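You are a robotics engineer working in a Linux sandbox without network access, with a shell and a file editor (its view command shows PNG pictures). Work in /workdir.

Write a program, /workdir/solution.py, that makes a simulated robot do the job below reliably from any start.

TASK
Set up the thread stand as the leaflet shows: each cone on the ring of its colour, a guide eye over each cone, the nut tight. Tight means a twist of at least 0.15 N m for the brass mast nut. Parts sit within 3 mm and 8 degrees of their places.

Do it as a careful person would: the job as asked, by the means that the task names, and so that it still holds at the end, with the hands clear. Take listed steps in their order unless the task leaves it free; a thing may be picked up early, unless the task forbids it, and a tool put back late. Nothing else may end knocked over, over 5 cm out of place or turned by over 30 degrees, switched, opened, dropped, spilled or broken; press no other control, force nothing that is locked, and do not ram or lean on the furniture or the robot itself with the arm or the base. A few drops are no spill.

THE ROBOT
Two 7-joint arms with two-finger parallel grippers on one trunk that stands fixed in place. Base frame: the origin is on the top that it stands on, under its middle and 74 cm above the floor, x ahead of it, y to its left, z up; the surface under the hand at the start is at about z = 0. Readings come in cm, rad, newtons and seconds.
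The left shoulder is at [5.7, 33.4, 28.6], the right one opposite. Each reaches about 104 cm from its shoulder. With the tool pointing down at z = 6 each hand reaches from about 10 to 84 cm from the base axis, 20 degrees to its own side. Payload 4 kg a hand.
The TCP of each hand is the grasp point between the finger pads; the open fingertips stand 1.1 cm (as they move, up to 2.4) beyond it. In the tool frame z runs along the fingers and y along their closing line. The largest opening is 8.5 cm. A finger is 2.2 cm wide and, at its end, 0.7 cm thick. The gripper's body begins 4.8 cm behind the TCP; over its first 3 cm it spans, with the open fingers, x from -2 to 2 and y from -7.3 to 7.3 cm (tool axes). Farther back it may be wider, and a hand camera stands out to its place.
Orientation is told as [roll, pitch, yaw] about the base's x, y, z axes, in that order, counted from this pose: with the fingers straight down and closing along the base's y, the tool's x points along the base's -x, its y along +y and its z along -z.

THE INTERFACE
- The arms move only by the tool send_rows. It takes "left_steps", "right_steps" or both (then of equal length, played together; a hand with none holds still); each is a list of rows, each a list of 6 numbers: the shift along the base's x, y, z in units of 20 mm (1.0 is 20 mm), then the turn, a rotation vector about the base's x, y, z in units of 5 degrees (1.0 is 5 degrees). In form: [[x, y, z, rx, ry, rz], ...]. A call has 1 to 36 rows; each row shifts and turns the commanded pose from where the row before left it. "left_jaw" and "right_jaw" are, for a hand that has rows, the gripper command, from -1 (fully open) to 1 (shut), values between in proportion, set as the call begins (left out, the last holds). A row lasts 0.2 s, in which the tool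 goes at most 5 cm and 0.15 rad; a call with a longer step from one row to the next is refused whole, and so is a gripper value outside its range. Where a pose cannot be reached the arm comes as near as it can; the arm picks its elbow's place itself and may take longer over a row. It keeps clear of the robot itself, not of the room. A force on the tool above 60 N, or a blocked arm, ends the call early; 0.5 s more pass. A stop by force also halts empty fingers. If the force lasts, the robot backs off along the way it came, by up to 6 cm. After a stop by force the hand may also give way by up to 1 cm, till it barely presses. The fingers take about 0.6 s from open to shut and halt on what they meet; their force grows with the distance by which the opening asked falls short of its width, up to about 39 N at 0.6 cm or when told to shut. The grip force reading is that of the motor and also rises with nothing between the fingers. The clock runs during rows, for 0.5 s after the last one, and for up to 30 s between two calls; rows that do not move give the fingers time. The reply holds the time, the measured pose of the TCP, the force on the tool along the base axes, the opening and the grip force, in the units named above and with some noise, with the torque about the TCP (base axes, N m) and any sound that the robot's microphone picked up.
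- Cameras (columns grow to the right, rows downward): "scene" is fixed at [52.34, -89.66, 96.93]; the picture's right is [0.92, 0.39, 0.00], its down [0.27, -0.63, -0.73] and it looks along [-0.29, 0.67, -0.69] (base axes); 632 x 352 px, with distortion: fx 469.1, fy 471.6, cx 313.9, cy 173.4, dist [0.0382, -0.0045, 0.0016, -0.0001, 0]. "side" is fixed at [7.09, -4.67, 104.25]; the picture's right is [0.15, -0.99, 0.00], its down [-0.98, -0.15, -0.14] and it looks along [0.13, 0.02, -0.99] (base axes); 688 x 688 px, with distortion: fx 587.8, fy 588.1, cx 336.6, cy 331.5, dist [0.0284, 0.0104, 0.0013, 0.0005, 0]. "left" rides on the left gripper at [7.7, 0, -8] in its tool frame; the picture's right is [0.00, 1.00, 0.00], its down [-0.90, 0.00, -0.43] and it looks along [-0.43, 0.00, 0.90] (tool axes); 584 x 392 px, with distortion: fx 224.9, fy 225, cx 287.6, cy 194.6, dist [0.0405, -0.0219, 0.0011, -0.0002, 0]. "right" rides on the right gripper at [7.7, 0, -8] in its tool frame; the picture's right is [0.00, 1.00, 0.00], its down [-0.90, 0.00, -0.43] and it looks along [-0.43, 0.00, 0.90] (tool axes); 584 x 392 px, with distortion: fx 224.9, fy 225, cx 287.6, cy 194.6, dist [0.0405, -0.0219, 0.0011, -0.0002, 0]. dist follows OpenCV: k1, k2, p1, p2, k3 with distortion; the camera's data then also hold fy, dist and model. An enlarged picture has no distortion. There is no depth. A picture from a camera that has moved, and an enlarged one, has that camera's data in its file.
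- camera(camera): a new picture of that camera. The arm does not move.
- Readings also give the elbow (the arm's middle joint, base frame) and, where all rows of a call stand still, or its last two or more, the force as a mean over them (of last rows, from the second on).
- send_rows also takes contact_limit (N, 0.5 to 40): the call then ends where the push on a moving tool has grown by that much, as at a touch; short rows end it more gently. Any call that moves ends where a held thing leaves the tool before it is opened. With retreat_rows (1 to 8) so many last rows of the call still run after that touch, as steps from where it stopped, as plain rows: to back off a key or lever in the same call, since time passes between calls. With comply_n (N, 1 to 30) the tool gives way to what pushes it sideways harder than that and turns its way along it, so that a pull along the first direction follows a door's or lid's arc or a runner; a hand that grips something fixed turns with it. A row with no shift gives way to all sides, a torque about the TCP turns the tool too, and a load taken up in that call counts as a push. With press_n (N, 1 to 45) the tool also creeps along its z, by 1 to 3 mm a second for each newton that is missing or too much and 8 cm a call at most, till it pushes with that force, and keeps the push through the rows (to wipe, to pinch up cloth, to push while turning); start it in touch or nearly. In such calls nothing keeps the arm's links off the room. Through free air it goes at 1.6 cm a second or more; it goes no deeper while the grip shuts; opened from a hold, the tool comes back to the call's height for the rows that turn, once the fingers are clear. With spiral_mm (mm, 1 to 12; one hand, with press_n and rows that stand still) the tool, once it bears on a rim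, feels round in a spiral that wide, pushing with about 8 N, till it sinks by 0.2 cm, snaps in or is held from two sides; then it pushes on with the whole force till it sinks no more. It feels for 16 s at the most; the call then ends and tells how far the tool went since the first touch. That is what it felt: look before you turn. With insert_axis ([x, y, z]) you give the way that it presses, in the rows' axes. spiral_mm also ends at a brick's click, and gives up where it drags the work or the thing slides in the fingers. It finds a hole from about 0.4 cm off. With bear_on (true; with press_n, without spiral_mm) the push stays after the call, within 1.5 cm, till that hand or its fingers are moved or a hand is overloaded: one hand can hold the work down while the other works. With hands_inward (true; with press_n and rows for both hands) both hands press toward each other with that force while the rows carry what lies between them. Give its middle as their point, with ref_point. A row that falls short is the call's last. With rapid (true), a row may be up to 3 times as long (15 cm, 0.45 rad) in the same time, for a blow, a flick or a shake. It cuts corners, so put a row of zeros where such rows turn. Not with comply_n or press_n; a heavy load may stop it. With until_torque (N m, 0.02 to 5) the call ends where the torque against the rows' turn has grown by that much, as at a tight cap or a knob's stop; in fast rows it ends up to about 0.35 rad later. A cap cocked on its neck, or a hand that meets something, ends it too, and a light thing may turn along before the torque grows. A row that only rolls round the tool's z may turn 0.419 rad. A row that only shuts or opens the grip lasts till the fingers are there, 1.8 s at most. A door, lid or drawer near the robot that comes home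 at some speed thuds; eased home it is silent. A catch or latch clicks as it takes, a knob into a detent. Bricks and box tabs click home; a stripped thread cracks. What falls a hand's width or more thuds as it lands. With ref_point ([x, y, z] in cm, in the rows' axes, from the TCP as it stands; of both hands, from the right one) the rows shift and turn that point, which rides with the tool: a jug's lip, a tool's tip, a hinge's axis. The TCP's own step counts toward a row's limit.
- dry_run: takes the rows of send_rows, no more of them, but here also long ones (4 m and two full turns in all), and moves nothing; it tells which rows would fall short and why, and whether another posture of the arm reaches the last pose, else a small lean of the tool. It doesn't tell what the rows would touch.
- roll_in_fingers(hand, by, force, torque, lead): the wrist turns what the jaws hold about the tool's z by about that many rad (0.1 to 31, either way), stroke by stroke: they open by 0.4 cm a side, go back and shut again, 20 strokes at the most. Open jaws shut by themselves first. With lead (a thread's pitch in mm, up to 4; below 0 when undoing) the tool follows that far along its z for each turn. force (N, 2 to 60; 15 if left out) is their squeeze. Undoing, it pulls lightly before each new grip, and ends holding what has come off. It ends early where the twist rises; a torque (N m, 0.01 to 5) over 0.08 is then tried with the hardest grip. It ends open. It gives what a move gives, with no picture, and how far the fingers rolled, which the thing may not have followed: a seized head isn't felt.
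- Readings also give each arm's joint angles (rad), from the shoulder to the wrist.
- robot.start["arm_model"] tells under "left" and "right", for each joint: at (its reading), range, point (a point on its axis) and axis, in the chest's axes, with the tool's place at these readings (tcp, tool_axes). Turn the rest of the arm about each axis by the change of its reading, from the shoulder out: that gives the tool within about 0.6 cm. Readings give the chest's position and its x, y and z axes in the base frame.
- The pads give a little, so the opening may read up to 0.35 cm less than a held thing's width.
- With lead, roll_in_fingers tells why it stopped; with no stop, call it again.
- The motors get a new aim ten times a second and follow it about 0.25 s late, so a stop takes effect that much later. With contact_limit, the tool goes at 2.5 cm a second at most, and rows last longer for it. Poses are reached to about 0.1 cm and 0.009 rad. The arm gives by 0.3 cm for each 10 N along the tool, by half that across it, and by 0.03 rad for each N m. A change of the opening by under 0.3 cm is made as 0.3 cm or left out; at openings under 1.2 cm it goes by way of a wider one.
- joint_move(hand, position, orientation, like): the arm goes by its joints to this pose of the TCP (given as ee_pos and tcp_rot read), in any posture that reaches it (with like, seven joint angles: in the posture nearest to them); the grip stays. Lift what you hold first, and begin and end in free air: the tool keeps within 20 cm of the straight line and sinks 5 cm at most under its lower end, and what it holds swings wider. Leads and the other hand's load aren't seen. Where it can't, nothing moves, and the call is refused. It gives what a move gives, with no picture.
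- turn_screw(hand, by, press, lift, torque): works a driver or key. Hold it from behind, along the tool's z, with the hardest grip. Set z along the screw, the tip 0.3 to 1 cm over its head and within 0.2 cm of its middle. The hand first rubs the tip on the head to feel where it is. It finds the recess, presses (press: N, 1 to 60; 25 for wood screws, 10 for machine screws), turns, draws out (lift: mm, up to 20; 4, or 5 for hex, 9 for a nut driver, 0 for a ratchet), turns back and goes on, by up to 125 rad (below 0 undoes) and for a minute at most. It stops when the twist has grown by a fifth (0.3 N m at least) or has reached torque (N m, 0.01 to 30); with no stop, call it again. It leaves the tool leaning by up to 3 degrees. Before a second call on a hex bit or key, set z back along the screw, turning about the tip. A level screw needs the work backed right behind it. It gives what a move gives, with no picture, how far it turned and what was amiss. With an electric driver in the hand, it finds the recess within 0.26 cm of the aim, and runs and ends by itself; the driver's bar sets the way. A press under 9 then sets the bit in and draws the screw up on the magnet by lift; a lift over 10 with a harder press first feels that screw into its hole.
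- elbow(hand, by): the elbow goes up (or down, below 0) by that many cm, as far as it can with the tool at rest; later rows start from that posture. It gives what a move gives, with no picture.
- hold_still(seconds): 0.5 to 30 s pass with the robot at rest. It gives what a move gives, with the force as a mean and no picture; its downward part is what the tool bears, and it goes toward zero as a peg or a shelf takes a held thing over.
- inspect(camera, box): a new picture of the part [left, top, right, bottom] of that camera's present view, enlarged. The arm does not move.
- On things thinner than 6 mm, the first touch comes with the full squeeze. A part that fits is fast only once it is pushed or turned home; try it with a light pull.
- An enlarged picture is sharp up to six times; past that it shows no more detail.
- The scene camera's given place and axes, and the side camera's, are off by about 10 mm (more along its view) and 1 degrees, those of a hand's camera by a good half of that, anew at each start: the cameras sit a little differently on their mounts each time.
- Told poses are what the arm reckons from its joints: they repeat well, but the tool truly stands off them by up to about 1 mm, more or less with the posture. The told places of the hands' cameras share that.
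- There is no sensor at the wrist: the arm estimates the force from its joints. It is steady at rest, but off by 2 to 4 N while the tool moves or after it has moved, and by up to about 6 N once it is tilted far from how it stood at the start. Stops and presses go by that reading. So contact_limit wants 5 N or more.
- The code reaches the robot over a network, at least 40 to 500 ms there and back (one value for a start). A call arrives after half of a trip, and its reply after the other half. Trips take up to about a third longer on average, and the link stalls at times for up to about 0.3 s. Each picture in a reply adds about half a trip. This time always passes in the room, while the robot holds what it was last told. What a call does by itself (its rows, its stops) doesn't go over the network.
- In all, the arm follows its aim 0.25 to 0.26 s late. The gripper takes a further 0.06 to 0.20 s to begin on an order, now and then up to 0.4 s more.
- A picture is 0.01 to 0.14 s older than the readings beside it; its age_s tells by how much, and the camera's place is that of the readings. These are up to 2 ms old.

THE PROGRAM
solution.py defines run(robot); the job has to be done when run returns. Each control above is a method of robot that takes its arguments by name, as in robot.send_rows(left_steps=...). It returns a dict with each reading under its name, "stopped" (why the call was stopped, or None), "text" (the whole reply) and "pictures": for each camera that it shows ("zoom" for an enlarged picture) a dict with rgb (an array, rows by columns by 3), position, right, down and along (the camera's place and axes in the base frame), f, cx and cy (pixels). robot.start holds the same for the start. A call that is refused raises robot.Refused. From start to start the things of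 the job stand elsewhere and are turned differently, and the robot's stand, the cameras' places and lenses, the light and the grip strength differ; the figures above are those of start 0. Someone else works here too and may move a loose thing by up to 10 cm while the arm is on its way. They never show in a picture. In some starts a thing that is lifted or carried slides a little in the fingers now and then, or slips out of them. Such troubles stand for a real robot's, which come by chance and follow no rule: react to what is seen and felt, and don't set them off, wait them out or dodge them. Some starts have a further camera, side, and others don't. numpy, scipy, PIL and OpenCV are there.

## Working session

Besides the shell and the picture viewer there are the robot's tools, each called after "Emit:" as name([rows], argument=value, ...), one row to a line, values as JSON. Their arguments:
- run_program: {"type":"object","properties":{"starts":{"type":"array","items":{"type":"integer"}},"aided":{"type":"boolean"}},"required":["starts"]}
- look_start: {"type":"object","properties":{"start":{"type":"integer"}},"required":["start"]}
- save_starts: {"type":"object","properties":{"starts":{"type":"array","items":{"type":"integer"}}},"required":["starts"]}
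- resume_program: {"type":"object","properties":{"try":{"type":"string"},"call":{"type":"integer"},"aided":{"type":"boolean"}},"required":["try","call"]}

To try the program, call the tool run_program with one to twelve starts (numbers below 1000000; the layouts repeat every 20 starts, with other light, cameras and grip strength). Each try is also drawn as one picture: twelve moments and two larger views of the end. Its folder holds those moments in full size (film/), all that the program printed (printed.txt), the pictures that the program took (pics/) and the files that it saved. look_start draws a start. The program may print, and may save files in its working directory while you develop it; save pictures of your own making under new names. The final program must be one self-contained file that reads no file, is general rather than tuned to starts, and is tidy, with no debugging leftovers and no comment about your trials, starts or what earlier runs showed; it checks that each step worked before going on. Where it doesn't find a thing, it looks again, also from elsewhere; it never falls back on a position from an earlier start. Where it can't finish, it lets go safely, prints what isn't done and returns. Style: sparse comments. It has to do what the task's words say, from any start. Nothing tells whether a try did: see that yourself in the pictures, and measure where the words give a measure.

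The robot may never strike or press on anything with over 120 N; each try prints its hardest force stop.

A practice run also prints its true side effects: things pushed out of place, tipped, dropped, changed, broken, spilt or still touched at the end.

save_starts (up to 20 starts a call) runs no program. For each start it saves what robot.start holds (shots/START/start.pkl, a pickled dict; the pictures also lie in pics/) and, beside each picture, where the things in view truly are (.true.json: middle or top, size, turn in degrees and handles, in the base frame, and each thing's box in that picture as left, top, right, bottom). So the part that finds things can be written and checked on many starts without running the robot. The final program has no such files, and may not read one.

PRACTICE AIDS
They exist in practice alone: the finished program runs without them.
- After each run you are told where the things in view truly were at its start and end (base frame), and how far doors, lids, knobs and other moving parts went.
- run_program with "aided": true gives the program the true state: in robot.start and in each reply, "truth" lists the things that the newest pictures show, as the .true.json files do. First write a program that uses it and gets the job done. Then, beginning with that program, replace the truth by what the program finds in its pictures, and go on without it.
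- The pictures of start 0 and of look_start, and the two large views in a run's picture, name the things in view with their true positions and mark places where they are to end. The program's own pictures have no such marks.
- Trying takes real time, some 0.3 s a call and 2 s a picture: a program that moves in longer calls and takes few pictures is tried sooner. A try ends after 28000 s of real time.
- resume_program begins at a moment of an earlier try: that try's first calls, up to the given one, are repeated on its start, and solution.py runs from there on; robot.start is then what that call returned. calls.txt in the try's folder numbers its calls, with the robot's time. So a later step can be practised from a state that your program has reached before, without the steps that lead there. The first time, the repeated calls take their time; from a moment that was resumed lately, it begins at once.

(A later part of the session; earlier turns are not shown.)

```bash
cd /workdir/dev/src; cat d_find.py d_fit.py d_tumbled.py
```

```text
# Finding things from afar

CORNERS = np.array([[0, 0], [1, 0], [1, 1], [0, 1]])


def log_colours(view, points):
    return np.log(view.sample(view.project(points)) + 6)


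def typical(values):
    values = values.reshape(-1, values.shape[-1])
    values = values[~np.isnan(values).any(1)]
    return np.median(values, 0) if len(values) else np.full(values.shape[1], np.nan)


def colour_name(tint):
    """The name of a log colour taken relative to a grey."""
    red, green, blue = tint
    if red - green > 0.6 and red - blue > 0.5:
        return "red"
    if min(red, green) - blue > 0.4:
        return "yellow"
    if blue - red > 0.25 and blue - green > 0.2:
        return "blue"
    if green - red > 0.2 and green - blue > 0.15:
        return "green"
    return ""


class Level:
    """A view redrawn from above on the level plane at height z, in log colours."""

    def __init__(self, view, z, cell=0.125):
        corners = view.on_level(view.size * CORNERS, z)[:, :2]
        span = 1.7 * (view.place[2] - z)
        self.low = np.maximum(corners.min(0), view.place[:2] - span)
        high = np.maximum(np.minimum(corners.max(0), view.place[:2] + span), self.low + 1)
        self.z, self.cell = z, cell
        x, y = (np.arange(a, b, cell) for a, b in zip(self.low, high))
        self.colours = log_colours(view, np.stack(np.broadcast_arrays(x[:, None], y[None, :], z), -1))
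        self.light = self.colours.mean(2)

    def around(self, image, radius, count):
        pad = int(radius / self.cell) + 2
        wide = np.pad(image, pad, constant_values=np.nan)
        rows, columns = image.shape
        steps = np.round(circle([0, 0, 0], radius / self.cell, count)[:, :2]).astype(int) + pad
        return np.stack([wide[i:i + rows, j:j + columns] for i, j in steps])

    def peaks(self, contrasts, spare, least, most=12):
        """Places where all but `spare` of the contrasts exceed `least`, with their scores."""
        contrasts = np.sort(np.nan_to_num(contrasts, nan=-0.1), axis=0)
        score = cv2.GaussianBlur(contrasts[spare:spare + 3].mean(0), (0, 0), 1.0)
        width = int(2.0 / self.cell) | 1
        tops = np.argwhere((score == cv2.dilate(score, np.ones((width, width)))) & (contrasts[spare] > least))
        tops = sorted(tops, key=lambda top: -score[tuple(top)])[:most]
        return [(np.r_[self.low + top * self.cell, self.z], float(score[tuple(top)])) for top in tops]


def ground_colour(view, place, radius):
    return typical(log_colours(view, circle([place[0], place[1], 0], radius, 24)))


def on_foot(top, kind):
    return top - KINDS[kind].height * UP


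def find_washers(view):
    level = Level(view, 0.5, 0.2)
    contrasts = level.around(level.light, 3.3, 16) - level.around(level.light, 2.1, 16)
    for place, score in level.peaks(contrasts, 3, 0.12):
        face = log_colours(view, np.vstack([circle(place, radius) for radius in (1.1, 1.6, 2.1)]))
        tint = typical(face) - ground_colour(view, place, 3.6)
        uneven = np.nanmedian(np.abs(face - typical(face)))
        FEAT("washer", place, score, tint.mean(), np.ptp(tint), tint[0] - tint[2], uneven)
        if -1.3 < tint.mean() < -0.25 and np.ptp(tint) < 0.3 and uneven < 0.12:
            yield Thing("washer", place * [1, 1, 0], score=score)


def find_bored(view, kind, face_radius):
    """Places where a plain top face surrounds a dark bore, with the face's colour relative to the table."""
    level = Level(view, KINDS[kind].height)
    bore = cv2.GaussianBlur(level.light, (0, 0), 1.0)
    for place, score in level.peaks(level.around(level.light, face_radius, 12) - bore, 0, 0.2):
        face = log_colours(view, np.vstack([circle(place, face_radius * share) for share in (0.85, 1.15)]))
        if np.isnan(face).any():
            continue
        rim = log_colours(view, circle(place, 2.2 * face_radius + 0.3)).mean(1)
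        drop = np.nanquantile(typical(face).mean() - np.r_[rim, typical(face).mean()], 0.75)
        yield place, score, typical(face) - ground_colour(view, place, 4.5), float(face.std(0).max()), drop


def find_holders(view):
    for place, score, tint, uneven, drop in find_bored(view, "holder", 0.9):
        FEAT("holder", place, score, tint.mean(), tint[0] - tint[2], tint[1] - tint[2], uneven, drop)
        if score > 0.7 and tint.mean() > 0.15 and 0 < tint[0] - tint[2] < 0.65 and uneven < 0.14 and drop > 0.2:
            yield Thing("holder", on_foot(place, "holder"), score=score)


def find_nuts(view):
    for place, score, tint, uneven, _ in find_bored(view, "nut", 0.75):
        outside = typical(log_colours(view, circle(place, 2.3))) - ground_colour(view, place, 4.5)
        FEAT("nut", place, score, tint.mean(), tint[0] - tint[2], tint[1] - tint[2], uneven, outside[0] - outside[2])
        if tint[0] - tint[2] > 0.7 and tint[1] - tint[2] > 0.5 and uneven < 0.25 and outside[0] - outside[2] < 0.3:
            yield Thing("nut", on_foot(place, "nut"), score=score)


def cone_colour(view, top):
    """The commonest colour of the thread under a cone's white tube, and its share."""
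    white = typical(log_colours(view, circle(top, 1.14)))
    names = [colour_name(tint) for tint in log_colours(view, circle(top - UP, 1.8, 24)) - white]
    colour = max(("green", *RING_COLOURS), key=names.count)
    return colour, names.count(colour) / len(names)


def find_cones(view):
    level = Level(view, KINDS["cone"].height, 0.08)
    pale = level.colours.min(2)
    contrasts = level.around(pale, 1.14, 16) - np.maximum(level.around(pale, 0.75, 16), level.around(pale, 0.3, 16))
    for place, score in level.peaks(contrasts, 2, 0.2):
        colour, share = cone_colour(view, place)
        FEAT("cone", place, score, share)
        if score > 0.35 and share > 0.35:
            yield Thing("cone", on_foot(place, "cone"), colour=colour, score=score)


def find_guides(view):
    level = Level(view, 1.1)
    contrasts = level.around(level.light, 2.0, 16) - level.around(level.light, 0.7, 16)
    yaws = np.radians(np.arange(0, 120, 2.0))
    along = heading(yaws[:, None, None] + THIRD * np.arange(3)[:, None])
    across = np.cross(UP, along)
    for place, _ in level.peaks(contrasts, 7, 0.2):
        best = (0, None, None)
        for dx, dy in product(np.arange(-0.4, 0.5, 0.2), repeat=2):
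            hub = np.array([place[0] + dx, place[1] + dy, 0.45])
            arms = hub + along * np.array([2.6, 3.4, 4.2])[:, None]
            light = [log_colours(view, points).mean(-1) for points in
                     (arms, arms + 0.8 * across, arms - 0.8 * across, hub + PIN_CIRCLE * along + 0.33 * across,
                      hub + PIN_CIRCLE * along - 0.33 * across)]
            dark = np.nan_to_num(np.minimum(light[1], light[2]) - light[0]).mean(2)
            eyes = np.nan_to_num(np.minimum(light[3], light[4]) - light[0][..., 2:])[..., 0]
            scores = np.sort(np.minimum(dark, 0.6) + np.minimum(eyes, 1.5) / 2, axis=1) @ [0.2, 0.6, 0.2]
            scores = np.where(np.median(dark, axis=1) > 0.15, scores, 0)
            best = max(best, (scores.max(), hub, yaws[scores.argmax()]), key=lambda entry: entry[0])
        FEAT("guide", place, best[0])
        if best[0] > 0.55:
            yield Thing("guide", best[1] * [1, 1, 0], best[2], score=best[0])


def find_blocks(view):
    level = Level(view, 0.8, 0.25)
    warm = level.colours[..., 0] - level.colours[..., 2]
    contrasts = level.around(warm, 2.7, 16) - level.around(warm, 5.2, 16)
    sides = heading(np.radians(np.arange(0, 90, 3.0))[:, None, None] + np.arange(4)[:, None] * np.pi / 2)
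    rim = np.array([-2.75, -1.4, 0, 1.4, 2.75])[:, None] * np.cross(UP, sides)
    for place, _ in level.peaks(contrasts, 5, 0.35):
        best = (0, None)
        for dx, dy in product(np.arange(-0.9, 1.0, 0.3), repeat=2):
            middle = place + [dx, dy, 0]
            inner, outer = (log_colours(view, middle + rim + sides * reach) @ [1, 0, -1] for reach in (2.8, 3.8))
            score = np.sort(np.nan_to_num(inner - outer).reshape(len(sides), -1), axis=1)[:, 4:9].mean(1).max()
            best = max(best, (score, middle), key=lambda entry: entry[0])
        if best[1] is None:
            continue
        tint = typical(log_colours(view, circle(best[1], 2.6))) - ground_colour(view, best[1], 5.5)
        FEAT("block", place, best[0], tint[0] - tint[2], tint[0] - tint[1])
        if best[0] > 0.55 and 0.1 < tint[0] - tint[1] < 0.7:
            yield Thing("block", best[1] * [1, 1, 0], score=best[0])


def ring_colour(view, centre):
    white = typical(log_colours(view, circle(centre, 3.8)))
    red, green, blue = typical(log_colours(view, circle(centre, 3.1))) - white
    leads = {"red": red - green, "yellow": green - blue, "blue": blue - green}
    return max(leads, key=leads.get)


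def find_bases(view):
    """A pale disc with three rings; its yaw points to one of the pins."""
    level = Level(view, DISC_TOP, 0.25)
    pale = level.colours.min(2)
    yaws = np.radians(np.arange(0, 120, 3.0))
    pins = PIN_CIRCLE * heading(yaws[:, None, None] + THIRD * np.arange(3)[:, None])
    for place, _ in level.peaks(level.around(pale, 9.0, 24) - level.around(pale, 10.2, 24), 10, 0.15, 4):
        outside, inside = (log_colours(view, pins + circle(place, radius)).min(-1) for radius in (3.85, 3.0))
        scores = np.clip(np.nan_to_num(outside - inside), -0.4, 0.4).mean((1, 2))
        FEAT("base", place, scores.max())
        if scores.max() > 0.07:
            yield Thing("base", place * [1, 1, 0], yaws[scores.argmax()], score=scores.max())


FINDERS = {"washer": find_washers, "holder": find_holders, "cone": find_cones, "guide": find_guides,
           "nut": find_nuts, "block": find_blocks}


def leaflet_scores(views, guesses):
    """How well a pale board stands out along its outline, for each guess (x, y, yaw) of its lower edge."""
    half, shares = LEAFLET_WIDTH / 2, np.linspace(0.08, 0.92, 6)
    length = np.hypot(LEAFLET_RUN, LEAFLET_HEIGHT)
    slope = np.array([LEAFLET_RUN, 0, LEAFLET_HEIGHT]) / length
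    sideways = np.array([0, 1.0, 0])
    edges = [(slope * height + sideways * half * (2 * share - 1), slope * way)
             for height, way in ((0, -1), (length, 1)) for share in shares]
    edges += [(slope * length * share + sideways * half * way, sideways * way) for way in (-1, 1) for share in shares]
    spots, outward = np.array(edges).transpose(1, 0, 2)
    local = np.stack([spots - 1.2 * outward, spots + 1.6 * outward])
    local[..., 2] = np.maximum(local[..., 2], 0)
    along = heading(guesses[:, 2])[:, None, None]
    points = (np.c_[guesses[:, :2], np.zeros(len(guesses))][:, None, None] + local[..., :1] * along
              + local[..., 1:2] * np.cross(UP, along) + local[..., 2:] * UP)
    total = np.zeros(len(guesses))
    for view in views:
        pale = view.sample(view.project(points), np.log(view.rgb.min(2) + 6))
        contrast = np.clip(np.nan_to_num(pale[:, 0] - pale[:, 1]), -0.4, 0.4)
        facing = np.einsum("nj,nj->n", view.place - points[:, 0, 0], slope[0] * UP - slope[2] * along[:, 0, 0]) > 3
        total += contrast.mean(1) * facing
    return total / 0.4


def find_leaflet(views, near):
    """The middle of the lower edge and the yaw of the leaflet that faces a point."""
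    yaws, depths, offsets = np.meshgrid(np.radians(np.arange(-100, 101, 4)), np.arange(12, 46, 1.5), np.arange(-30, 31, 2))
    yaws, depths, offsets = yaws.ravel(), depths.ravel()[:, None], offsets.ravel()[:, None]
    guesses = np.c_[(near + depths * heading(yaws) + offsets * heading(yaws + np.pi / 2))[:, :2], yaws]
    for shrink in (1, 0.5, 0.25):
        scores = leaflet_scores(views, guesses)
        nudges = np.array(list(product((-1, 0, 1), repeat=3))) * [1, 1, 0.04] * shrink
        guesses = (guesses[np.argsort(-scores)[:30], None] + nudges).reshape(-1, 3)
    scores = leaflet_scores(views, guesses)
    return tuple(guesses[scores.argmax()]), scores.max()


# Fitting outlines

FINEST_STEP = 0.1


@dataclass
class Frame:
    """Where an outline lies; `match` is the share of its visible edge points that the pictures bear out."""
    place: np.ndarray
    axes: np.ndarray
    match: float = 0.0

    @property
    def yaw(self):
        return float(np.arctan2(self.axes[1, 0], self.axes[0, 0]))

    def moved(self, twists, pivot=0.0):
        """Shifted, turned about the point at height `pivot`, and stretched along y, all in its own axes."""
        axes = self.axes @ turn_matrix(twists[..., 3:6]) * (1 + twists[..., None, 6:] * [0, 1, 0])
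        return Frame(self.place + (twists[..., :3] + pivot * UP) @ self.axes.T - pivot * axes[..., 2], axes)

    def points(self, local):
        return self.place[..., None, :] + local @ np.swapaxes(self.axes, -1, -2)


def visible_rows(view, outline, frame, cover):
    points, normals = frame.points(outline[:, :3]), outline[:, 6:9] @ frame.axes.T
    rays = view.place - points
    lengths = np.linalg.norm(rays, axis=1, keepdims=True)
    level = rays - np.outer(rays @ frame.axes[:, 2], frame.axes[:, 2])
    facing = np.sum(normals * level, 1) / np.maximum(np.linalg.norm(level, axis=1), 1e-6)
    shows = ((outline[:, 9] == 0) | (outline[:, 9] * facing > 0.05)) & view.inside(view.project(points), 4)
    steps = np.linspace(0, 1, 48)[:, None, None] ** 1.5 * (lengths - 4.3) + 0.3
    return outline[shows & (cover.gap(points + steps * rays / lengths).min(0) > 0)]


def outline_contrast(view, rows, frames, width):
    inside, outside = (log_colours(view, frames.points(rows[:, :3] + way * width * rows[:, 6:9])) for way in (-1, 1))
    change = np.nan_to_num(inside - outside)
    contrast = np.where(rows[:, 10] == 0, np.abs(change).max(-1), (change * rows[:, 10:11]).max(-1))
    return np.minimum(contrast, 0.5).mean(1)


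def search_outline(views, visible, frame, span, pivot):
    """The frame within `span` (three shifts, three turns, a stretch) at which the outline has the most contrast."""
    offsets = np.vstack(visible)[:, :3] - pivot * UP
    radii = [np.linalg.norm(np.cross(axis, offsets), axis=1).max() for axis in np.eye(3)]
    levers = np.r_[1, 1, 1, radii, np.abs(offsets[:, 1]).max()]
    step = FINEST_STEP
    while np.prod(2 * np.ceil(span * levers / step) + 1) > 4000:
        step *= 1.25
    counts = np.ceil(span * levers / step)
    guesses = np.array(list(product(*(np.arange(-count, count + 1) for count in counts)))) * step / levers
    nudges = np.array(list(product(*((-1, 0, 1) if count else (0,) for count in counts)))) / levers
    while True:
        frames = frame.moved(guesses, pivot)
        scores = sum(outline_contrast(view, rows[::len(rows) // 120 + 1], frames, 0.8 * step)
                     for view, rows in zip(views, visible) if len(rows))
        if step < 0.7 * FINEST_STEP:
            return frame.moved(guesses[scores.argmax()], pivot)
        step /= 2
        guesses = (guesses[np.argsort(-scores)[:8], None] + nudges * step).reshape(-1, 7)


def find_edges(view, rows, frame, window):
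    """For each row the strongest edge within `window` pixels: of the clear ones the points, pixels and normals."""
    pixels, ahead, outward = (view.project(frame.points(rows[:, :3] + 0.01 * way)) for way in (0, rows[:, 3:6], rows[:, 6:9]))
    normals = (ahead - pixels)[:, ::-1] * [1, -1]
    normals *= (np.sign(np.sum(normals * (outward - pixels), 1)) / np.linalg.norm(normals, axis=1))[:, None]
    along = normals[:, ::-1] * [1, -1]
    offsets = np.arange(-window - 1.5, window + 1.6, 0.5)
    line = pixels[:, None] + offsets[:, None] * normals[:, None]
    colours = np.mean([view.sample(line + shift * along[:, None]) for shift in (-1.5, 0, 1.5)], axis=0)
    change = np.nan_to_num(colours[:, :-4] - colours[:, 4:])
    strength = np.linalg.norm(change, axis=2) * ((change.max(2) + change.min(2)) * rows[:, 10:11] >= 0)
    peak = (strength[:, 1:-1] >= strength[:, :-2]) & (strength[:, 1:-1] > strength[:, 2:])
    best = (peak * strength[:, 1:-1] / (1 + (offsets[3:-3] / window) ** 2)).argmax(1)
    every = np.arange(len(rows))
    before, top, after = (strength[every, best + k] for k in range(3))
    found = offsets[best + 3] + 0.25 * np.clip((before - after) / np.minimum(before - 2 * top + after, -1e-6), -1, 1)
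    clear = peak[every, best] & (top > 2.5 + 0.04 * np.nan_to_num(colours[every, best + 3]).mean(1))
    return rows[clear, :3], (pixels + found[:, None] * normals)[clear], normals[clear]


def edge_misses(views, edges, frame):
    return np.concatenate([np.sum((view.project(frame.points(points)) - pixels) * normals, 1)
                           for view, (points, pixels, normals) in zip(views, edges)])


def soften(misses, softness):
    """Residuals in which stray edges count little, and many edge points as a few dozen."""
    return np.sign(misses) * np.sqrt(np.log1p((misses / softness) ** 2) * 40 / max(len(misses), 40))


def refine_outline(views, visible, frame, freedom, pivot):
    basis = np.diag(freedom)[freedom > 0]
    sharpness = np.mean([view.pixels_per_cm(frame.place + pivot * UP) for view in views])
    shares = np.zeros(len(basis))

    def residuals(trial, edges, softness):
        return np.r_[soften(edge_misses(views, edges, frame.moved(trial @ basis, pivot)), softness), trial]

    for reach in (0.1, 0.05, 0.025, 0):
        window = np.ceil(max(reach * sharpness, 3))
        edges = [find_edges(view, rows, frame.moved(shares @ basis, pivot), window) for view, rows in zip(views, visible)]
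        shares = least_squares(residuals, shares, max_nfev=15, args=(edges, window / 4)).x
    fitted = frame.moved(shares @ basis, pivot)
    close = np.abs(edge_misses(views, edges, fitted)) < 0.8 + 0.012 * sharpness
    fitted.match = close.sum() / sum(len(rows) for rows in visible)
    SHOW(views, visible, fitted, edges)
    return fitted


def fit_mount(views, edges, frame, turn_freedom):
    """A thing's frame and the camera's mount that agree best with its edges in several views, and the miss in pixels."""
    def unpack(shares):
        return frame.moved(np.r_[shares[:2], 0, 0, 0, turn_freedom * shares[2], 0]), shares[3:] * np.repeat([1.0, 0.015], 3)

    def misses(fitted, mount):
        return edge_misses([view.remount(mount) for view in views], edges, fitted)

    best = unpack(least_squares(lambda shares: np.r_[misses(*unpack(shares)), shares], np.zeros(9), loss="soft_l1").x)
    return *best, float(np.median(np.abs(misses(*best))))


def fit_outline(views, outline, frame, span, freedom, cover, pivot=0.0):
    """Search within `span`, then fit to the edges; `freedom` tells how far each shift and turn is likely to go."""
    for stage, limits in ((search_outline, span), (refine_outline, freedom)):
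        visible = [visible_rows(view, outline, frame, cover) for view in views]
        if len(visible[0]) < 16:
            return Frame(frame.place, frame.axes)
        frame = stage(views, visible, frame, np.r_[limits, 0.0][:7], pivot)
    return frame


# Finding a part that has fallen
#
# A lie is its middle and its axis; its body is bounded by two rims (radius, height over the middle).

BODIES = {"washer": [(2.7, -0.37), (2.7, 0.37)], "holder": [(1.88, -1.7), (1.42, 1.7)], "cone": [(2.88, -4.12), (2.17, 3.69)]}
RESTING_TILTS = {"washer": [0, 0.25, 0.5, 0.8], "holder": [0, 1.69, 1.69, np.pi], "cone": [0, 1.66, 1.66, 1.66]}


def unit(vectors):
    return vectors / np.maximum(np.linalg.norm(vectors, axis=-1, keepdims=True), 1e-9)


def body_points(kind, lies):
    middles, axes = lies[..., None, :3], lies[..., None, 3:]
    across, ring = unit(np.cross(axes, [0.6, 0.8, -0.4])), circle([0, 0, 0], 1, 20)
    spokes = ring[:, :1] * across + ring[:, 1:2] * np.cross(axes, across)
    return np.concatenate([middles + z * axes + radius * spokes for radius, z in BODIES[kind]], -2)


def body_balls(kind, lie):
    core = min(KINDS[kind].width, KINDS[kind].height) / 2
    return [np.r_[lie[:3] + along * lie[3:], core] for along in np.linspace(-1, 1, 4) * (KINDS[kind].height / 2 - core)]


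def lowest(kind, lies):
    return body_points(kind, lies)[..., 2].min(-1)


class Silhouettes:
    """Tells how well lies of a part agree with some views; `ground` is the table's log colour."""

    def __init__(self, views, ground, kind, colour, base_place):
        self.views, self.kind, self.base_place, self.layers = views, kind, base_place, []
        self.dice = np.random.default_rng(0)
        for view in views:
            tint = np.log(view.rgb + 6) - ground.astype(np.float32)
            red, green, blue = np.moveaxis(tint, -1, 0)
            leads = {"washer": [-0.35 - tint.mean(2), 0.55 - np.ptp(tint, axis=2)],
                     "holder": [3 * (red - blue - 0.06), 2 * (0.6 - red + blue), tint.mean(2) + 1.1],
                     "red": [red - green - 0.5], "yellow": [green - blue - 0.55], "blue": [blue - green - 0.1]}
            self.layers.append(np.dstack([tint, np.clip(np.min(leads[colour or kind], 0) / 0.25, 0, 1)]))

    def agreement(self, view, layers, lies, width):
        """The share of the silhouette that has the part's colour inside and another outside, and a holder's dark bore."""
        pixels = view.project(body_points(self.kind, lies))
        corners = np.take_along_axis(pixels, (pixels @ circle([0, 0, 0], 1, 24)[:, :2].T).argmax(1)[..., None], 1)
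        sides = np.roll(corners, -1, 1) - corners
        spots = corners[:, :, None] + sides[:, :, None] * np.array([[0.15], [0.5], [0.85]])
        step = unit(sides[..., ::-1] * [1, -1])[:, :, None] * max(width * view.pixels_per_cm(lies[0, :3]), 1.5)
        inside, outside, within = (np.nan_to_num(view.sample(points, layers)) for points in
                                   (spots - step, spots + step, 0.7 * spots + 0.3 * pixels.mean(1)[:, None, None]))
        contrast = np.abs(inside - outside)[..., :3].max(-1)
        scores = np.average((inside[..., 3] * contrast / (contrast + 0.15)).mean(2), 1, np.linalg.norm(sides, axis=2) + 1e-6)
        scores *= within[..., 3].mean((1, 2))
        if self.kind == "holder":
            facing = np.sum(unit(view.place - lies[:, :3]) * lies[:, 3:], 1, keepdims=True)
            bore = view.sample(view.project(lies[:, :3] + np.sign(facing) * BODIES["holder"][1][1] * lies[:, 3:]), layers)
            dark = np.clip(within[..., :3].mean((1, 2, 3)) - np.nan_to_num(bore[:, :3]).mean(1), 0, 0.8) / 0.8
            scores *= 1 - 0.4 * np.abs(facing[:, 0]) * (1 - dark)
        return scores

    def scores(self, lies, width):
        return np.mean([self.agreement(view, layers, lies, width) for view, layers in zip(self.views, self.layers)], 0)

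    def unsunk(self, lies):
        """The lies, lifted out of the table and the base."""
        on_disc = np.linalg.norm(lies[:, :2] - self.base_place[:2], axis=1) < DISC_RADIUS - 1.5
        return lies + np.outer(np.maximum(DISC_TOP * on_disc - lowest(self.kind, lies), 0), np.eye(6)[2])

    def improve(self, lies):
        """The best lie and its score after a random search from these."""
        for spread in np.geomspace(0.5, 0.03, 12):
            trials = self.dice.choice(lies, 250) + self.dice.normal(size=(250, 6)) * spread * np.repeat([1, 0.45], 3)
            trials[:, 3:] = unit(trials[:, 3:])
            lies = self.unsunk(np.vstack([lies, trials, lies * [1, 1, 1, -1, -1, -1]]))
            scores = self.scores(lies, 0.08 + 0.6 * spread)
            lies = lies[np.argsort(-scores)[:12]]
        return lies[0], scores.max()

    def search(self, is_free, count=12000):
        """Likely lies with their scores, the best first: at different places in one view, differently turned in several."""
        view = self.views[0]
        pixels = self.dice.permutation(np.argwhere(cv2.blur(self.layers[0][..., 3], (5, 5)) > 0.6))[:count, ::-1]
        tilts, yaws = self.dice.choice(RESTING_TILTS[self.kind], count)[:, None], self.dice.uniform(0, 2 * np.pi, count)
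        lies = np.c_[np.zeros((count, 3)), heading(yaws) * np.sin(tilts) + UP * np.cos(tilts)]
        pixels = pixels[is_free(view.on_level(pixels, 2.5))]
        if not len(pixels):
            return []
        heights = self.dice.choice([0, 0, 0, DISC_TOP, DISC_TOP, 3], count) - lowest(self.kind, lies)
        lies[:, :3] = view.on_level(self.dice.choice(pixels, count), heights[:, None])
        lies, found = lies[np.argsort(-self.scores(self.unsunk(lies), 0.5))], []
        weights = np.repeat([0.4, 0] if len(self.views) == 1 else [0, 1.2], 3)
        while len(lies) and len(found) < 6:
            alike = np.linalg.norm((lies - lies[0]) * weights, axis=1) < 1
            found.append(self.improve(lies[alike][:12]))
            lies = lies[~alike]
        return sorted((entry for entry in found if is_free(entry[0][:3])), key=lambda entry: -entry[1])
```

```bash
cd /workdir/dev/src; cat e_room.py f_arm.py g_scene.py
```

```text
# Clearances

ROBOT_POSTS = [(0, 0, 5.6, 0, 7), (3, 0, 3.8, 7, 17), (-2, 0, 4.2, 7, 17), (-7, 0, 4.5, 7, 17), (0, 0, 2.6, 0, 120),
               (6, 33, 5.0, 0, 20), (6, 33, 7.0, 21, 35), (6, -33, 5.0, 0, 20), (6, -33, 7.0, 21, 35)]


def hand_balls(opening):
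    """Balls (x, y, z, radius) in the tool frame that fill the hand and wrist."""
    half, tip = opening / 2, finger_reach(opening)
    balls = [(0, 0, -7, 2.2), (0, 0, -11.5, 4.2), (0, 0, -16, 4.2), (0, 0, -21, 4.5), (0, 0, -26, 4.8),
             (0, 0, -31, 6), (5.5, 0, -15, 2.4)]
    for side in (-1, 1):
        balls += [(0, 2.5 * side, -7, 2.2), (-4.2, side, -9.6, 1.6), (-4.2, side, -11, 1.6),
                  (6.8, 1.1 * side, -9.8, 1.9), (9.0, 1.1 * side, -8.8, 1.9), (5.5, 2.8 * side, -15, 2.4),
                  (0, (half + 0.75) * side, tip - 3.1, 1.2)]
        for x in (-1, 1):
            balls += [(0.75 * x, (half + 0.35) * side, tip - 0.35, 0.38), (0.4 * x, (half + 0.7) * side, tip - 1.6, 0.8),
                      (0.6 * x, (half + 1.85) * side, tip - 5.1, 1.3), (0.7 * x, 5.3 * side, -7, 1.5)]
    return np.array(balls)


@dataclass
class Obstacles:
    """Upright posts (x, y, radius, foot, top), balls (x, y, z, radius) and leaflets (x, y, yaw) backed by a wall."""
    posts: list
    balls: list
    leaflets: list

    def wall_gap(self, points):
        gaps = [LEAFLET_DEPTH - (points - [x, y, 0]) @ heading(yaw) for x, y, yaw in self.leaflets[:1]]
        return gaps[0] if gaps else np.full(points.shape[:-1], 99.0)

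    def gap(self, points):
        x, y, z = np.moveaxis(points, -1, 0)
        gap = self.wall_gap(points) - 1.5
        for px, py, radius, foot, top in self.posts:
            out, over = np.hypot(x - px, y - py) - radius, np.maximum(z - top, foot - z if foot else -99)
            gap = np.minimum(gap, np.where((out > 0) & (over > 0), np.hypot(out, over), np.maximum(out, over)))
        for ball in self.balls:
            gap = np.minimum(gap, np.linalg.norm(points - ball[:3], axis=-1) - ball[3])
        for px, py, yaw in self.leaflets:
            offset = points - [px, py, 0]
            depth, across = offset @ heading(yaw), np.abs(offset @ heading(yaw + np.pi / 2))
            face = (z * LEAFLET_RUN - depth * LEAFLET_HEIGHT) / np.hypot(LEAFLET_RUN, LEAFLET_HEIGHT)
            gap = np.minimum(gap, np.maximum.reduce([face, across - LEAFLET_WIDTH / 2, z - LEAFLET_HEIGHT]) - 1.0)
        return gap

    def clearance(self, poses, opening, load=()):
        """For each pose, the least gap of the hand and its load (balls about the TCP, upright) to anything."""
        poses, balls = np.atleast_2d(poses), hand_balls(opening)
        points = poses[:, None, :3] + np.einsum("nij,kj->nki", tool_axes(poses), balls[:, :3])
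        gaps = self.gap(points) - balls[:, 3]
        bulky = balls[:, 3] > 1.4
        gaps[:, bulky] = np.minimum(gaps[:, bulky], points[:, bulky, 2] - balls[bulky, 3])
        if len(load):
            load = np.array(load)
            gaps = np.hstack([gaps, self.gap(poses[:, None, :3] + load[:, :3]) - load[:, 3]])
        return gaps.min(1)


# Motion

WRIST_BACK = 31.0
WRIST_SPAN = (25.0, 71.5)
ELBOW_REACH = 49.0
TWIST_RANGE = np.radians([8, 318])


def raised(poses, by):
    return poses + by * np.eye(5)[2]


def at_height(poses, z):
    return np.c_[poses[:, :2], z, poses[:, 3:]]


class Rig:
    """The robot with its newest readings."""

    def __init__(self, robot):
        self.robot = robot
        self.readings = robot.start

    def call(self, control, **arguments):
        try:
            reply = getattr(self.robot, control)(**arguments)
        except self.robot.Refused as refusal:
            raise Trouble(f"{control} was refused: {refusal}") from refusal
        if "left_ee_pos" in reply:
            self.readings = reply
        return reply


class Arm:
    def __init__(self, rig, name):
        self.rig, self.name, self.side = rig, name, HANDS[name]
        start = rig.robot.start
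        self.shoulder = np.add(start["chest position"], start["arm_model"][name]["point"][1])
        self.lens = start["pictures"][name]
        self.mount = np.zeros(6)
        self.calibrated = self.emptied = False
        self.aim, self.aim_axes = self.place, self.axes

    def read(self, what):
        return np.array(self.rig.readings[f"{self.name}_{what}"], float)

    @property
    def place(self):
        return self.read("ee_pos")

    @property
    def axes(self):
        return Rotation.from_euler("xyz", self.read("tcp_rot")).as_matrix() @ FINGERS_DOWN

    @property
    def opening(self):
        return float(self.read("opening"))

    @property
    def pose(self):
        """The commanded pose."""
        yaw = np.arctan2(-self.aim_axes[0, 1], self.aim_axes[1, 1])
        lean = np.arctan2(-self.aim_axes[:, 2] @ heading(yaw), -self.aim_axes[2, 2])
        return np.r_[self.aim, yaw, lean]

    def balls(self):
        """Balls that fill the arm as it stands."""
        elbow, wrist = self.read("elbow"), self.place - WRIST_BACK * self.axes[:, 2]
        links = np.vstack([np.linspace(self.shoulder, elbow, 6)[1:], np.linspace(elbow, wrist, 5)[1:]])
        hand = np.linspace(wrist, self.place - 6 * self.axes[:, 2], 4)
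        return [np.r_[point, 7.0] for point in links] + [np.r_[point, 10.0] for point in hand]

    @property
    def elbow_sag(self):
        """How far the elbow is below the highest place that it could have."""
        elbow, axis = self.read("elbow") - self.shoulder, self.place - WRIST_BACK * self.axes[:, 2] - self.shoulder
        axis /= np.linalg.norm(axis)
        out = elbow - (elbow @ axis) * axis
        return float(np.linalg.norm(out) * np.hypot(*axis[:2]) - out[2])

    def to_polar(self, poses):
        """(radius, bearing, z, twist, lean) about the shoulder; the last joint bounds the twist."""
        poses = np.asarray(poses, float)
        dx, dy = poses[..., 0] - self.shoulder[0], poses[..., 1] - self.shoulder[1]
        bearing = np.arctan2(dy, dx)
        twist = (self.side * (poses[..., 3] - bearing) + 0.3) % (2 * np.pi) - 0.3
        return np.stack([np.hypot(dx, dy), bearing, poses[..., 2], twist, poses[..., 4]], -1)

    def from_polar(self, polar):
        radius, bearing, z, twist, lean = np.moveaxis(np.asarray(polar, float), -1, 0)
        return np.stack([self.shoulder[0] + radius * np.cos(bearing), self.shoulder[1] + radius * np.sin(bearing),
                         z, bearing + self.side * twist, lean], -1)

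    def reach_margin(self, poses):
        poses = np.atleast_2d(poses)
        span = np.linalg.norm(poses[:, :3] - WRIST_BACK * tool_axes(poses)[:, :, 2] - self.shoulder, axis=1)
        return np.minimum(span - WRIST_SPAN[0], WRIST_SPAN[1] - span)

    def can_take(self, poses):
        twist = self.to_polar(np.atleast_2d(poses))[:, 3]
        return (self.reach_margin(poses) > 0) & (twist >= TWIST_RANGE[0]) & (twist <= TWIST_RANGE[1])

    def trace(self, corners):
        """Poses a row apart along a line through polar corners."""
        poses = []
        for start, end in zip(corners, corners[1:]):
            fine = self.from_polar(np.linspace(start, end, 9))
            shift = np.linalg.norm(np.diff(fine[:, :3], axis=0), axis=1).max() * 8
            turn = np.hypot(*(fine[-1, 3:] - fine[0, 3:]))
            if shift > 0.02 or turn > 0.002:
                poses.append(self.from_polar(np.linspace(start, end, int(max(shift / 3.5, turn / 0.135)) + 2)[1:]))
        return np.vstack(poses) if poses else self.from_polar(corners[-1:])

    def routes(self, goal, obstacles, opening, load, floor):
        """Ways to the goal that rise, swing round the shoulder and come down: clear and short ones first."""
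        start, end = self.to_polar(self.pose), self.to_polar(goal)
        expected = np.pi - 0.3 - self.read("joint angles")[6]
        start[3] = expected + wrap(start[3] - expected)
        ends = np.array([self.pose, goal])
        least = min(0.3, *(obstacles.clearance(ends, opening, load) - 0.2))
        wanted = min(3.0, *(obstacles.clearance(at_height(ends, np.maximum(ends[:, 2], floor)), opening, load) - 0.2))
        ranked = []
        for rise, radius, timing, slope in product((0, 4, 9, 16, 24), (None, 30, 24, 19, 38), (0.5, 0, 1), (0, 1)):
            if slope and abs(start[2] - end[2]) < 5:
                continue
            first, last = start.copy(), end.copy()
            first[2], last[2] = np.maximum([start[2], end[2]] if slope else [max(start[2], end[2])] * 2, floor) + rise
            out, back = first.copy(), last.copy()
            # Swinging round with a far leaning hand would flip the wrist.
            for corner in (out, back):
                corner[0], corner[4] = radius or corner[0], corner[4] * (abs(corner[4]) < 0.8)
            if timing == 0.5:
                middle = [out, back]
            else:
                turned = (out if timing == 0 else back).copy()
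                turned[3:] = (back if timing == 0 else out)[3:]
                middle = [out, turned, back]
            path = self.trace([start, first, *middle, last, end])
            gaps = obstacles.clearance(path, opening, load)
            short = min(self.reach_margin(path).min() - min(0, *self.reach_margin(ends)), 0)
            cost = len(path) + 60 * (wanted - gaps[path[:, 2] > floor - 0.1].min(initial=wanted)) - 40 * short + 10 * slope
            if gaps.min() > least:
                ranked.append((cost, len(ranked), path))
                if len(ranked) == 1 and cost == len(path):
                    yield ranked.pop()[2]
        yield from (path for _, _, path in sorted(ranked)[:5])

    def rows(self, poses, start=None):
        places = np.vstack([self.aim if start is None else start[:3], np.asarray(poses)[:, :3]])
        axes = [self.aim_axes if start is None else tool_axes(start), *tool_axes(poses)]
        turns = np.degrees([turn_between(a, b) for a, b in zip(axes, axes[1:])])
        return np.hstack([np.diff(places, axis=0) / 2, turns / 5]).tolist()

    def falls_short(self, poses):
        picks = np.unique(np.linspace(0, len(poses) - 1, 36).round().astype(int))
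        reply = self.rig.call("dry_run", **{f"{self.name}_steps": self.rows(poses[picks])})
        DRY(self, reply)
        return "fall short" in reply["text"]

    def follow(self, poses, opening=None, **options):
        """Send the hand through the poses; False if it was stopped or fell short."""
        poses = np.atleast_2d(poses)
        if opening is not None:
            options[f"{self.name}_jaw"] = float(np.clip(1 - opening / 4.25, -1, 1))
        for first in range(0, len(poses), 36):
            leg, origin = poses[first:first + 36], self.aim
            reply = self.rig.call("send_rows", **{f"{self.name}_steps": self.rows(leg)}, **options)
            self.aim, self.aim_axes = leg[-1, :3].copy(), tool_axes(leg[-1])
            miss, twist = self.place - self.aim, turn_between(self.aim_axes, self.axes)
            dbg("    move", self.name, leg[-1], "miss", miss, twist * 1000, "F", self.read("contact_force"), "sag %.0f" % self.elbow_sag, "E", self.read("elbow").round(), "j", self.read("joint angles")[4:6], "o", self.opening, (reply["stopped"] or "")[:200], reply.get("sound", ""))
            self.emptied |= "left the tool" in (reply["stopped"] or "")
            if reply["stopped"] or np.linalg.norm(miss) > 0.6 or np.linalg.norm(twist) > 0.04:
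                self.resync(origin if "contact_limit" in options else None)
                return False
            self.aim = self.aim + 0.2 * miss
            self.aim_axes = turn_matrix(0.2 * twist) @ self.aim_axes
        return True

    def resync(self, origin=None):
        """After a stop the commanded pose is where the tool got to, on the line from `origin` if it kept to one."""
        place = self.place
        if origin is not None and np.linalg.norm(self.aim - origin) > 0.01:
            along = (self.aim - origin) / np.linalg.norm(self.aim - origin)
            on_line = origin + along * ((place - origin) @ along)
            if np.linalg.norm(on_line - place) < 0.3 and np.linalg.norm(turn_between(self.aim_axes, self.axes)) < 0.02:
                self.aim = on_line
                return
        self.aim, self.aim_axes = place, self.axes

    def line(self, goal, step=2.5):
        start = self.pose
        change = np.array(goal, float) - start
        change[3] = wrap(change[3])
        count = int(max(np.linalg.norm(change[:3]) / step, np.hypot(*change[3:]) / 0.12)) + 1
        return start + np.linspace(0, 1, count + 1)[1:, None] * change

    def slide(self, goal, step=2.5, **options):
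        return self.follow(self.line(goal, step), **options)

    def shift_to(self, z, step=2.5, **options):
        goal = self.pose
        goal[2] = z
        return self.slide(goal, step, **options)

    def set_jaws(self, opening):
        self.emptied = False
        self.follow([self.pose] * (3 + int(abs(opening - self.opening) / 2.5)), opening)

    def feel_down(self, width, force):
        """Feel for a hole in a spiral `width` mm wide, and push into it."""
        self.rig.call("send_rows", **{f"{self.name}_steps": [[0] * 6] * 3}, press_n=force, spiral_mm=width,
                      insert_axis=[0, 0, -1])
        dbg("    spiral", self.rig.readings["text"][-300:])
        self.resync()

    def mind_elbow(self, obstacles):
        """Put the elbow up again where it has swung far out, or toward a wall."""
        if self.elbow_sag > (0.4 if obstacles.wall_gap(self.read("elbow")) < 18 else 8):
            dbg("    ELBOW wall gap %.1f sag %.1f" % (obstacles.wall_gap(self.read("elbow")), self.elbow_sag))
            self.rig.call("elbow", hand=self.name, by=self.elbow_sag + 0.5)
            dbg("    ELBOW raised, wall gap %.1f sag now %.1f" % (obstacles.wall_gap(self.read("elbow")), self.elbow_sag), self.place - self.aim)
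            self.resync()

    def follow_route(self, path, obstacles, opening):
        if obstacles.wall_gap(self.shoulder) > ELBOW_REACH:
            return self.follow(path, opening)
        for first in range(0, len(path), 2):
            if not self.follow(path[first:first + 2], opening):
                return False
            self.mind_elbow(obstacles)
        return True

    def travel(self, goal, obstacles, load=(), floor=0.0, then=None, opening=None, reshape=None):
        """Go to the goal by a clear route, reshaped if that is in reach, from which the poses `then` are in reach too."""
        self.mind_elbow(obstacles)
        width = max(self.opening, opening or 0)
        for route in islice(self.routes(np.asarray(goal, float), obstacles, width, load, floor), 3):
            for path in (reshape(route), route) if reshape else (route,):
                if not self.falls_short(path if then is None else np.vstack([path, then])):
                    return self.follow_route(path, obstacles, opening)
        return False

    def camera_pose(self, camera, yaw, lean=0.0):
        """The pose that puts the hand's camera at a point."""
        pose = np.array([0, 0, 0, yaw, lean], float)
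        pose[:3] = camera - tool_axes(pose) @ HAND_CAMERA
        return pose

    def picture(self, box=None):
        if box is None:
            return View(self.rig.call("camera", camera=self.name)["pictures"][self.name], self.mount)
        return View(self.rig.call("inspect", camera=self.name, box=[int(v) for v in box])["pictures"]["zoom"], self.mount)

    def look_at(self, points, margin):
        """An enlarged picture of the points with `margin` cm around them."""
        told = np.column_stack([[0, 1, 0], [-0.9026, 0, -0.4305], [-0.4305, 0, 0.9026]])
        right, down, along = (self.axes @ told).T
        view = View(dict(self.lens, position=self.place + self.axes @ HAND_CAMERA, right=right, down=down, along=along),
                    self.mount)
        points = np.atleast_2d(points)
        pixels, pad = view.project(points), margin * view.pixels_per_cm(points.mean(0))
        low, high = pixels.min(0) - pad, pixels.max(0) + pad
        half = view.size / 2 * np.clip(((high - low) / view.size).max(), 1 / 6, 1)
        middle = np.clip((low + high) / 2, half, view.size - half)
        return self.picture([*np.ceil(middle - half), *np.floor(middle + half)])


# Knowing where things are

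SAFE_HEIGHT = 13.5
AHEAD = np.array([24.0, 0, 0])
YAWS = np.arange(48) * 2 * np.pi / 48
NEAREST_FIRST = np.array(sorted(wrap(YAWS[::4]), key=abs))
TILES = [[x, y, x + 219, y + 147] for x, y in product((0, 182, 365), (0, 105))]
LOOKOUTS = [[(31, 18, 42, 0, 0), (25, 19, 36, 0, 0.28)],
            [(36, 52, 42, 0.8, 0), (44, 6, 42, 0, 0.2), (8, 14, 36, -1.5, 0.2), (16, 62, 42, 1.5, 0.1), (52, 34, 42, 0, 0.3)]]
PARKING_BEARINGS = np.radians([-25, -10, 10, 35, 55, 80, 110])
CALIBRATION_VIEWS = [(0.7, (1, 9, 33)), (2.1, (-13, -9, 36)), (3.5, (-12, 9, 32)), (4.9, (1, -9, 34))]
LEAST_MATCH = {"base": 0.55, "block": 0.55, "cone": 0.5, "mast": 0.6}


class Scene:
    """What is known of the table, and the ways to look at it."""

    def __init__(self, robot):
        self.rig = Rig(robot)
        self.arms = [Arm(self.rig, name) for name in HANDS]
        self.base, self.base_in_doubt = Thing("base", AHEAD), True
        self.things, self.riders, self.leaflets = [self.base], [], []
        self.arm, self.resting = None, set()
        self.scanned, self.fallen_balls = [], []

    def obstacles(self, arm=None, without=(), above=0.0):
        posts = [post for thing in self.things if thing not in without for post in thing.posts() if post[4] > above]
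        balls = [ball for other in self.arms if arm and other is not arm for ball in other.balls()]
        return Obstacles(ROBOT_POSTS + posts, balls + self.fallen_balls, self.leaflets)

    def cover(self, arm, thing):
        """What may hide the thing from the arm's camera."""
        around = self.obstacles(without=[thing], above=thing.place[2] + 0.1)
        balls = hand_balls(arm.opening)
        return Obstacles(around.posts, np.c_[arm.place + balls[:, :3] @ arm.axes.T, balls[:, 3]], [])

    def go_to_any(self, arm, poses, margin=2.0):
        """Take the first of the poses that is clear and in reach."""
        poses, obstacles = np.array(poses, float), self.obstacles(arm)
        fit = arm.can_take(poses) & (obstacles.clearance(poses, 8.5) > margin)
        return any(arm.travel(pose, obstacles, floor=SAFE_HEIGHT + 2.5) for pose in poses[fit][:5])

    def rest(self, arm):
        """Park the arm high up, away from the work and from the wall."""
        if arm in self.resting:
            return
        twist = np.clip(arm.to_polar(arm.pose)[3], 1.0, 4.5)
        polar = np.array(list(product((30, 22), arm.side * PARKING_BEARINGS, (42, 54), (twist, 1.5, 3, 4.5), [0])))
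        poses = arm.from_polar(polar)
        away = np.linalg.norm(poses[:, :3] - self.base.place, axis=1)
        costs = np.abs(polar[:, 3] - twist) + 2 * np.abs(polar[:, 1] - arm.side) + 0.2 * polar[:, 2] - 0.05 * polar[:, 0]
        costs -= 0.5 * np.minimum(away, 55) + 2 * np.minimum(self.obstacles(arm).clearance(poses, 8.5), 8)
        poses, bearings = poses[np.argsort(costs)], polar[np.argsort(costs), 1]
        if not any(self.go_to_any(arm, poses[bearings == bearing], 3.0) for bearing in dict.fromkeys(bearings)):
            raise Trouble(f"the {arm.name} arm has no way out")
        self.resting.add(arm)

    def use(self, arm):
        self.rest(next(other for other in self.arms if other is not arm))
        self.resting.discard(arm)
        self.arm = arm
        if not (arm.calibrated or self.base_in_doubt) and apart(arm.shoulder, self.base.place) < 68:
            arm.calibrated = self.calibrate(arm, self.base, 5.0)
            if not arm.calibrated:
                self.base_in_doubt = True
                raise Trouble("the base was not seen well enough to set the camera by")

    def calibrate(self, arm, thing, span):
        """Fit the camera's true place on the hand to pictures of a thing from four sides; tells whether they agree."""
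        views, edges, outline = [], [], OUTLINES[thing.kind]
        turning = 0.1 * (KINDS[thing.kind].period > 0)
        bearing = np.arctan2(*(thing.place - arm.shoulder)[1::-1])
        for twist, (ahead, aside, height) in sorted(CALIBRATION_VIEWS, reverse=bool(arm.to_polar(arm.pose)[3] > 2.8)):
            yaws = bearing + arm.side * (twist + np.array([0, 0.3, -0.3]))
            poses = [arm.camera_pose(thing.place + turn_matrix(yaw * UP) @ [ahead, mirror * aside, height + rise], yaw)
                     for rise in (0, 7) for mirror in (1, -1) for yaw in yaws]
            if self.go_to_any(arm, poses):
                frame, cover = Frame(thing.place, thing.axes), self.cover(arm, thing)
                view = arm.look_at(frame.points(outline[:, :3]), span)
                frame = fit_outline([view], outline, frame, [span, span, 0.6 * (span < 3), 0, 0, turning * span / 2],
                                    [1, 1, 1.5, 0.02, 0.02, turning], cover)
                dbg("  calibration view", thing.kind, "match %.2f" % frame.match, TRUE(thing, frame))
                if frame.match > LEAST_MATCH.get(thing.kind, 0.62):
                    views.append(view)
                    edges.append(find_edges(view, visible_rows(view, outline, frame, cover), frame, 3))
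                    self.note(thing, frame)
                    span = 2.0
        if len(views) < 2:
            return False
        frame, mount, spread = fit_mount(views, edges, Frame(thing.place, thing.axes), turning)
        dbg("  mount", arm.name, mount[:3], mount[3:] * 1000, len(views), "spread %.2f" % spread, TRUE(thing, frame))
        if spread < 0.6:
            self.note(thing, frame)
            arm.mount = mount
        return spread < 0.6

    def fit(self, arm, thing, span, rise=0.0, just_seen=False):
        """Where the thing stands, within `span` cm of where it is thought to, or None."""
        frame, outline = Frame(thing.place, thing.axes), OUTLINES[thing.kind]
        period = KINDS[thing.kind].period
        view = arm.look_at(frame.points(outline[:, :3]), span + 0.5)
        turn = min(period / 2, {"base": 0.25 * span, "guide": 0.3}.get(thing.kind, period))
        depth, rise = (0.3 * (rise > 0.25), rise) if arm.calibrated else (1.2, 1.5)
        frame = fit_outline([view], outline, frame, [span, span, depth, 0, 0, turn],
                            [1, 1, rise, 0, 0, 0.1 * (period > 0)], self.cover(arm, thing))
        dbg("  fit", thing.kind, thing.colour, frame.place, "yaw %.3f match %.2f" % (frame.yaw, frame.match), TRUE(thing, frame))
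        if thing.kind == "cone" and cone_colour(view, frame.place + KINDS["cone"].height * UP)[0] != thing.colour:
            return None
        confirmed = just_seen and apart(frame.place, thing.place) < 0.15
        return frame if frame.match > (0.45 if confirmed else LEAST_MATCH.get(thing.kind, 0.62)) else None

    def note(self, thing, frame):
        if thing is self.base:
            self.move_base(frame.place, frame.yaw)
        else:
            thing.place, thing.yaw = np.r_[frame.place[:2], thing.place[2]], frame.yaw

    def measure(self, arm, thing, span, rise=0.0, just_seen=False):
        frame = self.fit(arm, thing, span, rise, just_seen)
        if frame:
            self.note(thing, frame)
        return frame is not None

    def is_new(self, found, camera):
        room = Obstacles(ROBOT_POSTS, [], self.leaflets)
        if room.gap(np.linspace(found.place + KINDS[found.kind].height * UP, camera, 30)).min() < -1.2:
            return False
        if found.kind in BODIES and apart(found.place, self.base.place) < DISC_RADIUS + KINDS[found.kind].radius - 0.5:
            return False
        return all(apart(found.place, thing.place) > 0.8 * max(KINDS[thing.kind].radius, KINDS[found.kind].radius) + 1
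                   for thing in self.things)

    def scan(self, arm, kinds):
        """Add the things of these kinds that the arm's camera shows from where it is."""
        views = [arm.picture(box) for box in TILES]
        self.scanned += [view.on_level(view.size * CORNERS, KINDS["cone"].height)[:, :2].astype(np.float32) for view in views]
        found = [thing for view in views for kind in kinds for thing in FINDERS[kind](view)]
        refuted = []
        for thing in sorted(found, key=lambda thing: (-KINDS[thing.kind].height, -thing.score)):
            doubts = sum(other.kind == thing.kind and apart(other.place, thing.place) < 1 for other in refuted)
            if not doubts and self.is_new(thing, views[0].place):
                (self.things if self.measure(arm, thing, 0.8) else refuted).append(thing)

    def is_scanned(self, points):
        return all(any(cv2.pointPolygonTest(area, (x, y), False) >= 0 for area in self.scanned) for x, y, _ in points)

    def look_round(self, place):
        """Bring a camera over the surroundings of a place; gives its arm, or None."""
        for arm in sorted(self.arms, key=lambda arm: apart(arm.shoulder, place) + 25 * (arm in self.resting)):
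            self.use(arm)
            poses = [arm.camera_pose(place * [1, 1, 0] + height * UP - back * heading(yaw), yaw, lean)
                     for height, back, lean in ((36, 7, 0), (44, 8, 0), (36, 16, -0.2), (36, -3, 0.3))
                     for yaw in arm.pose[3] + NEAREST_FIRST]
            if self.go_to_any(arm, poses, 3.0):
                return arm

    def lookouts(self, near):
        """Bring the cameras to one lookout after another; yields the arm that is there."""
        for lookouts, arm in product(LOOKOUTS, sorted(self.arms, key=lambda arm: apart(arm.shoulder, near))):
            for x, y, z, yaw, lean in lookouts:
                self.use(arm)
                poses = [(x - back, arm.side * y, z, arm.side * (yaw + turn), lean)
                         for back in (0, 6) for turn in (0, 0.6, 1.2)]
                dbg("lookout", arm.name, x, y)
                if self.go_to_any(arm, poses, 4.0):
                    yield arm

    def move_base(self, place, yaw):
        """Note a new pose of the base, for it and for what is fitted on it."""
        old_place, turn = self.base.place, wrap(yaw - self.base.yaw, THIRD)
        for thing in (self.base, *self.riders):
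            thing.place = place * [1, 1, 0] + turn_matrix(turn * UP) @ (thing.place - old_place)
            thing.yaw += turn

    def spot_base(self, arm):
        """Whether the arm's camera shows the base, where it was or anywhere else."""
        known = Thing("base", self.base.place, self.base.yaw)
        for guess in (*sorted(find_bases(arm.picture()), key=lambda base: -base.score), known):
            self.move_base(guess.place, guess.yaw)
            if self.measure(arm, self.base, 1.5):
                return True
        return False

    def find_base(self):
        doubted, self.base_in_doubt = self.base.place, True
        arm = self.look_round(doubted)
        if not (arm and self.spot_base(arm) or any(self.spot_base(arm) for arm in self.lookouts(doubted))):
            raise Trouble("the base was not found")
        self.base_in_doubt = False

    def all_of(self, kind):
        return [thing for thing in self.things if thing.kind == kind]

    def find_leaflets(self, near):
        views = [View(self.rig.call("camera", camera=name)["pictures"][name]) for name in self.rig.robot.start["pictures"]]
        leaflet, score = find_leaflet(views, near)
        dbg("leaflet", np.array(leaflet), "%.2f" % score, TRUE_LEAFLET(leaflet))
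        if score > 0.8:
            self.leaflets = [leaflet] + [other for other in self.leaflets if apart(other, leaflet) > LEAFLET_WIDTH / 2]
```

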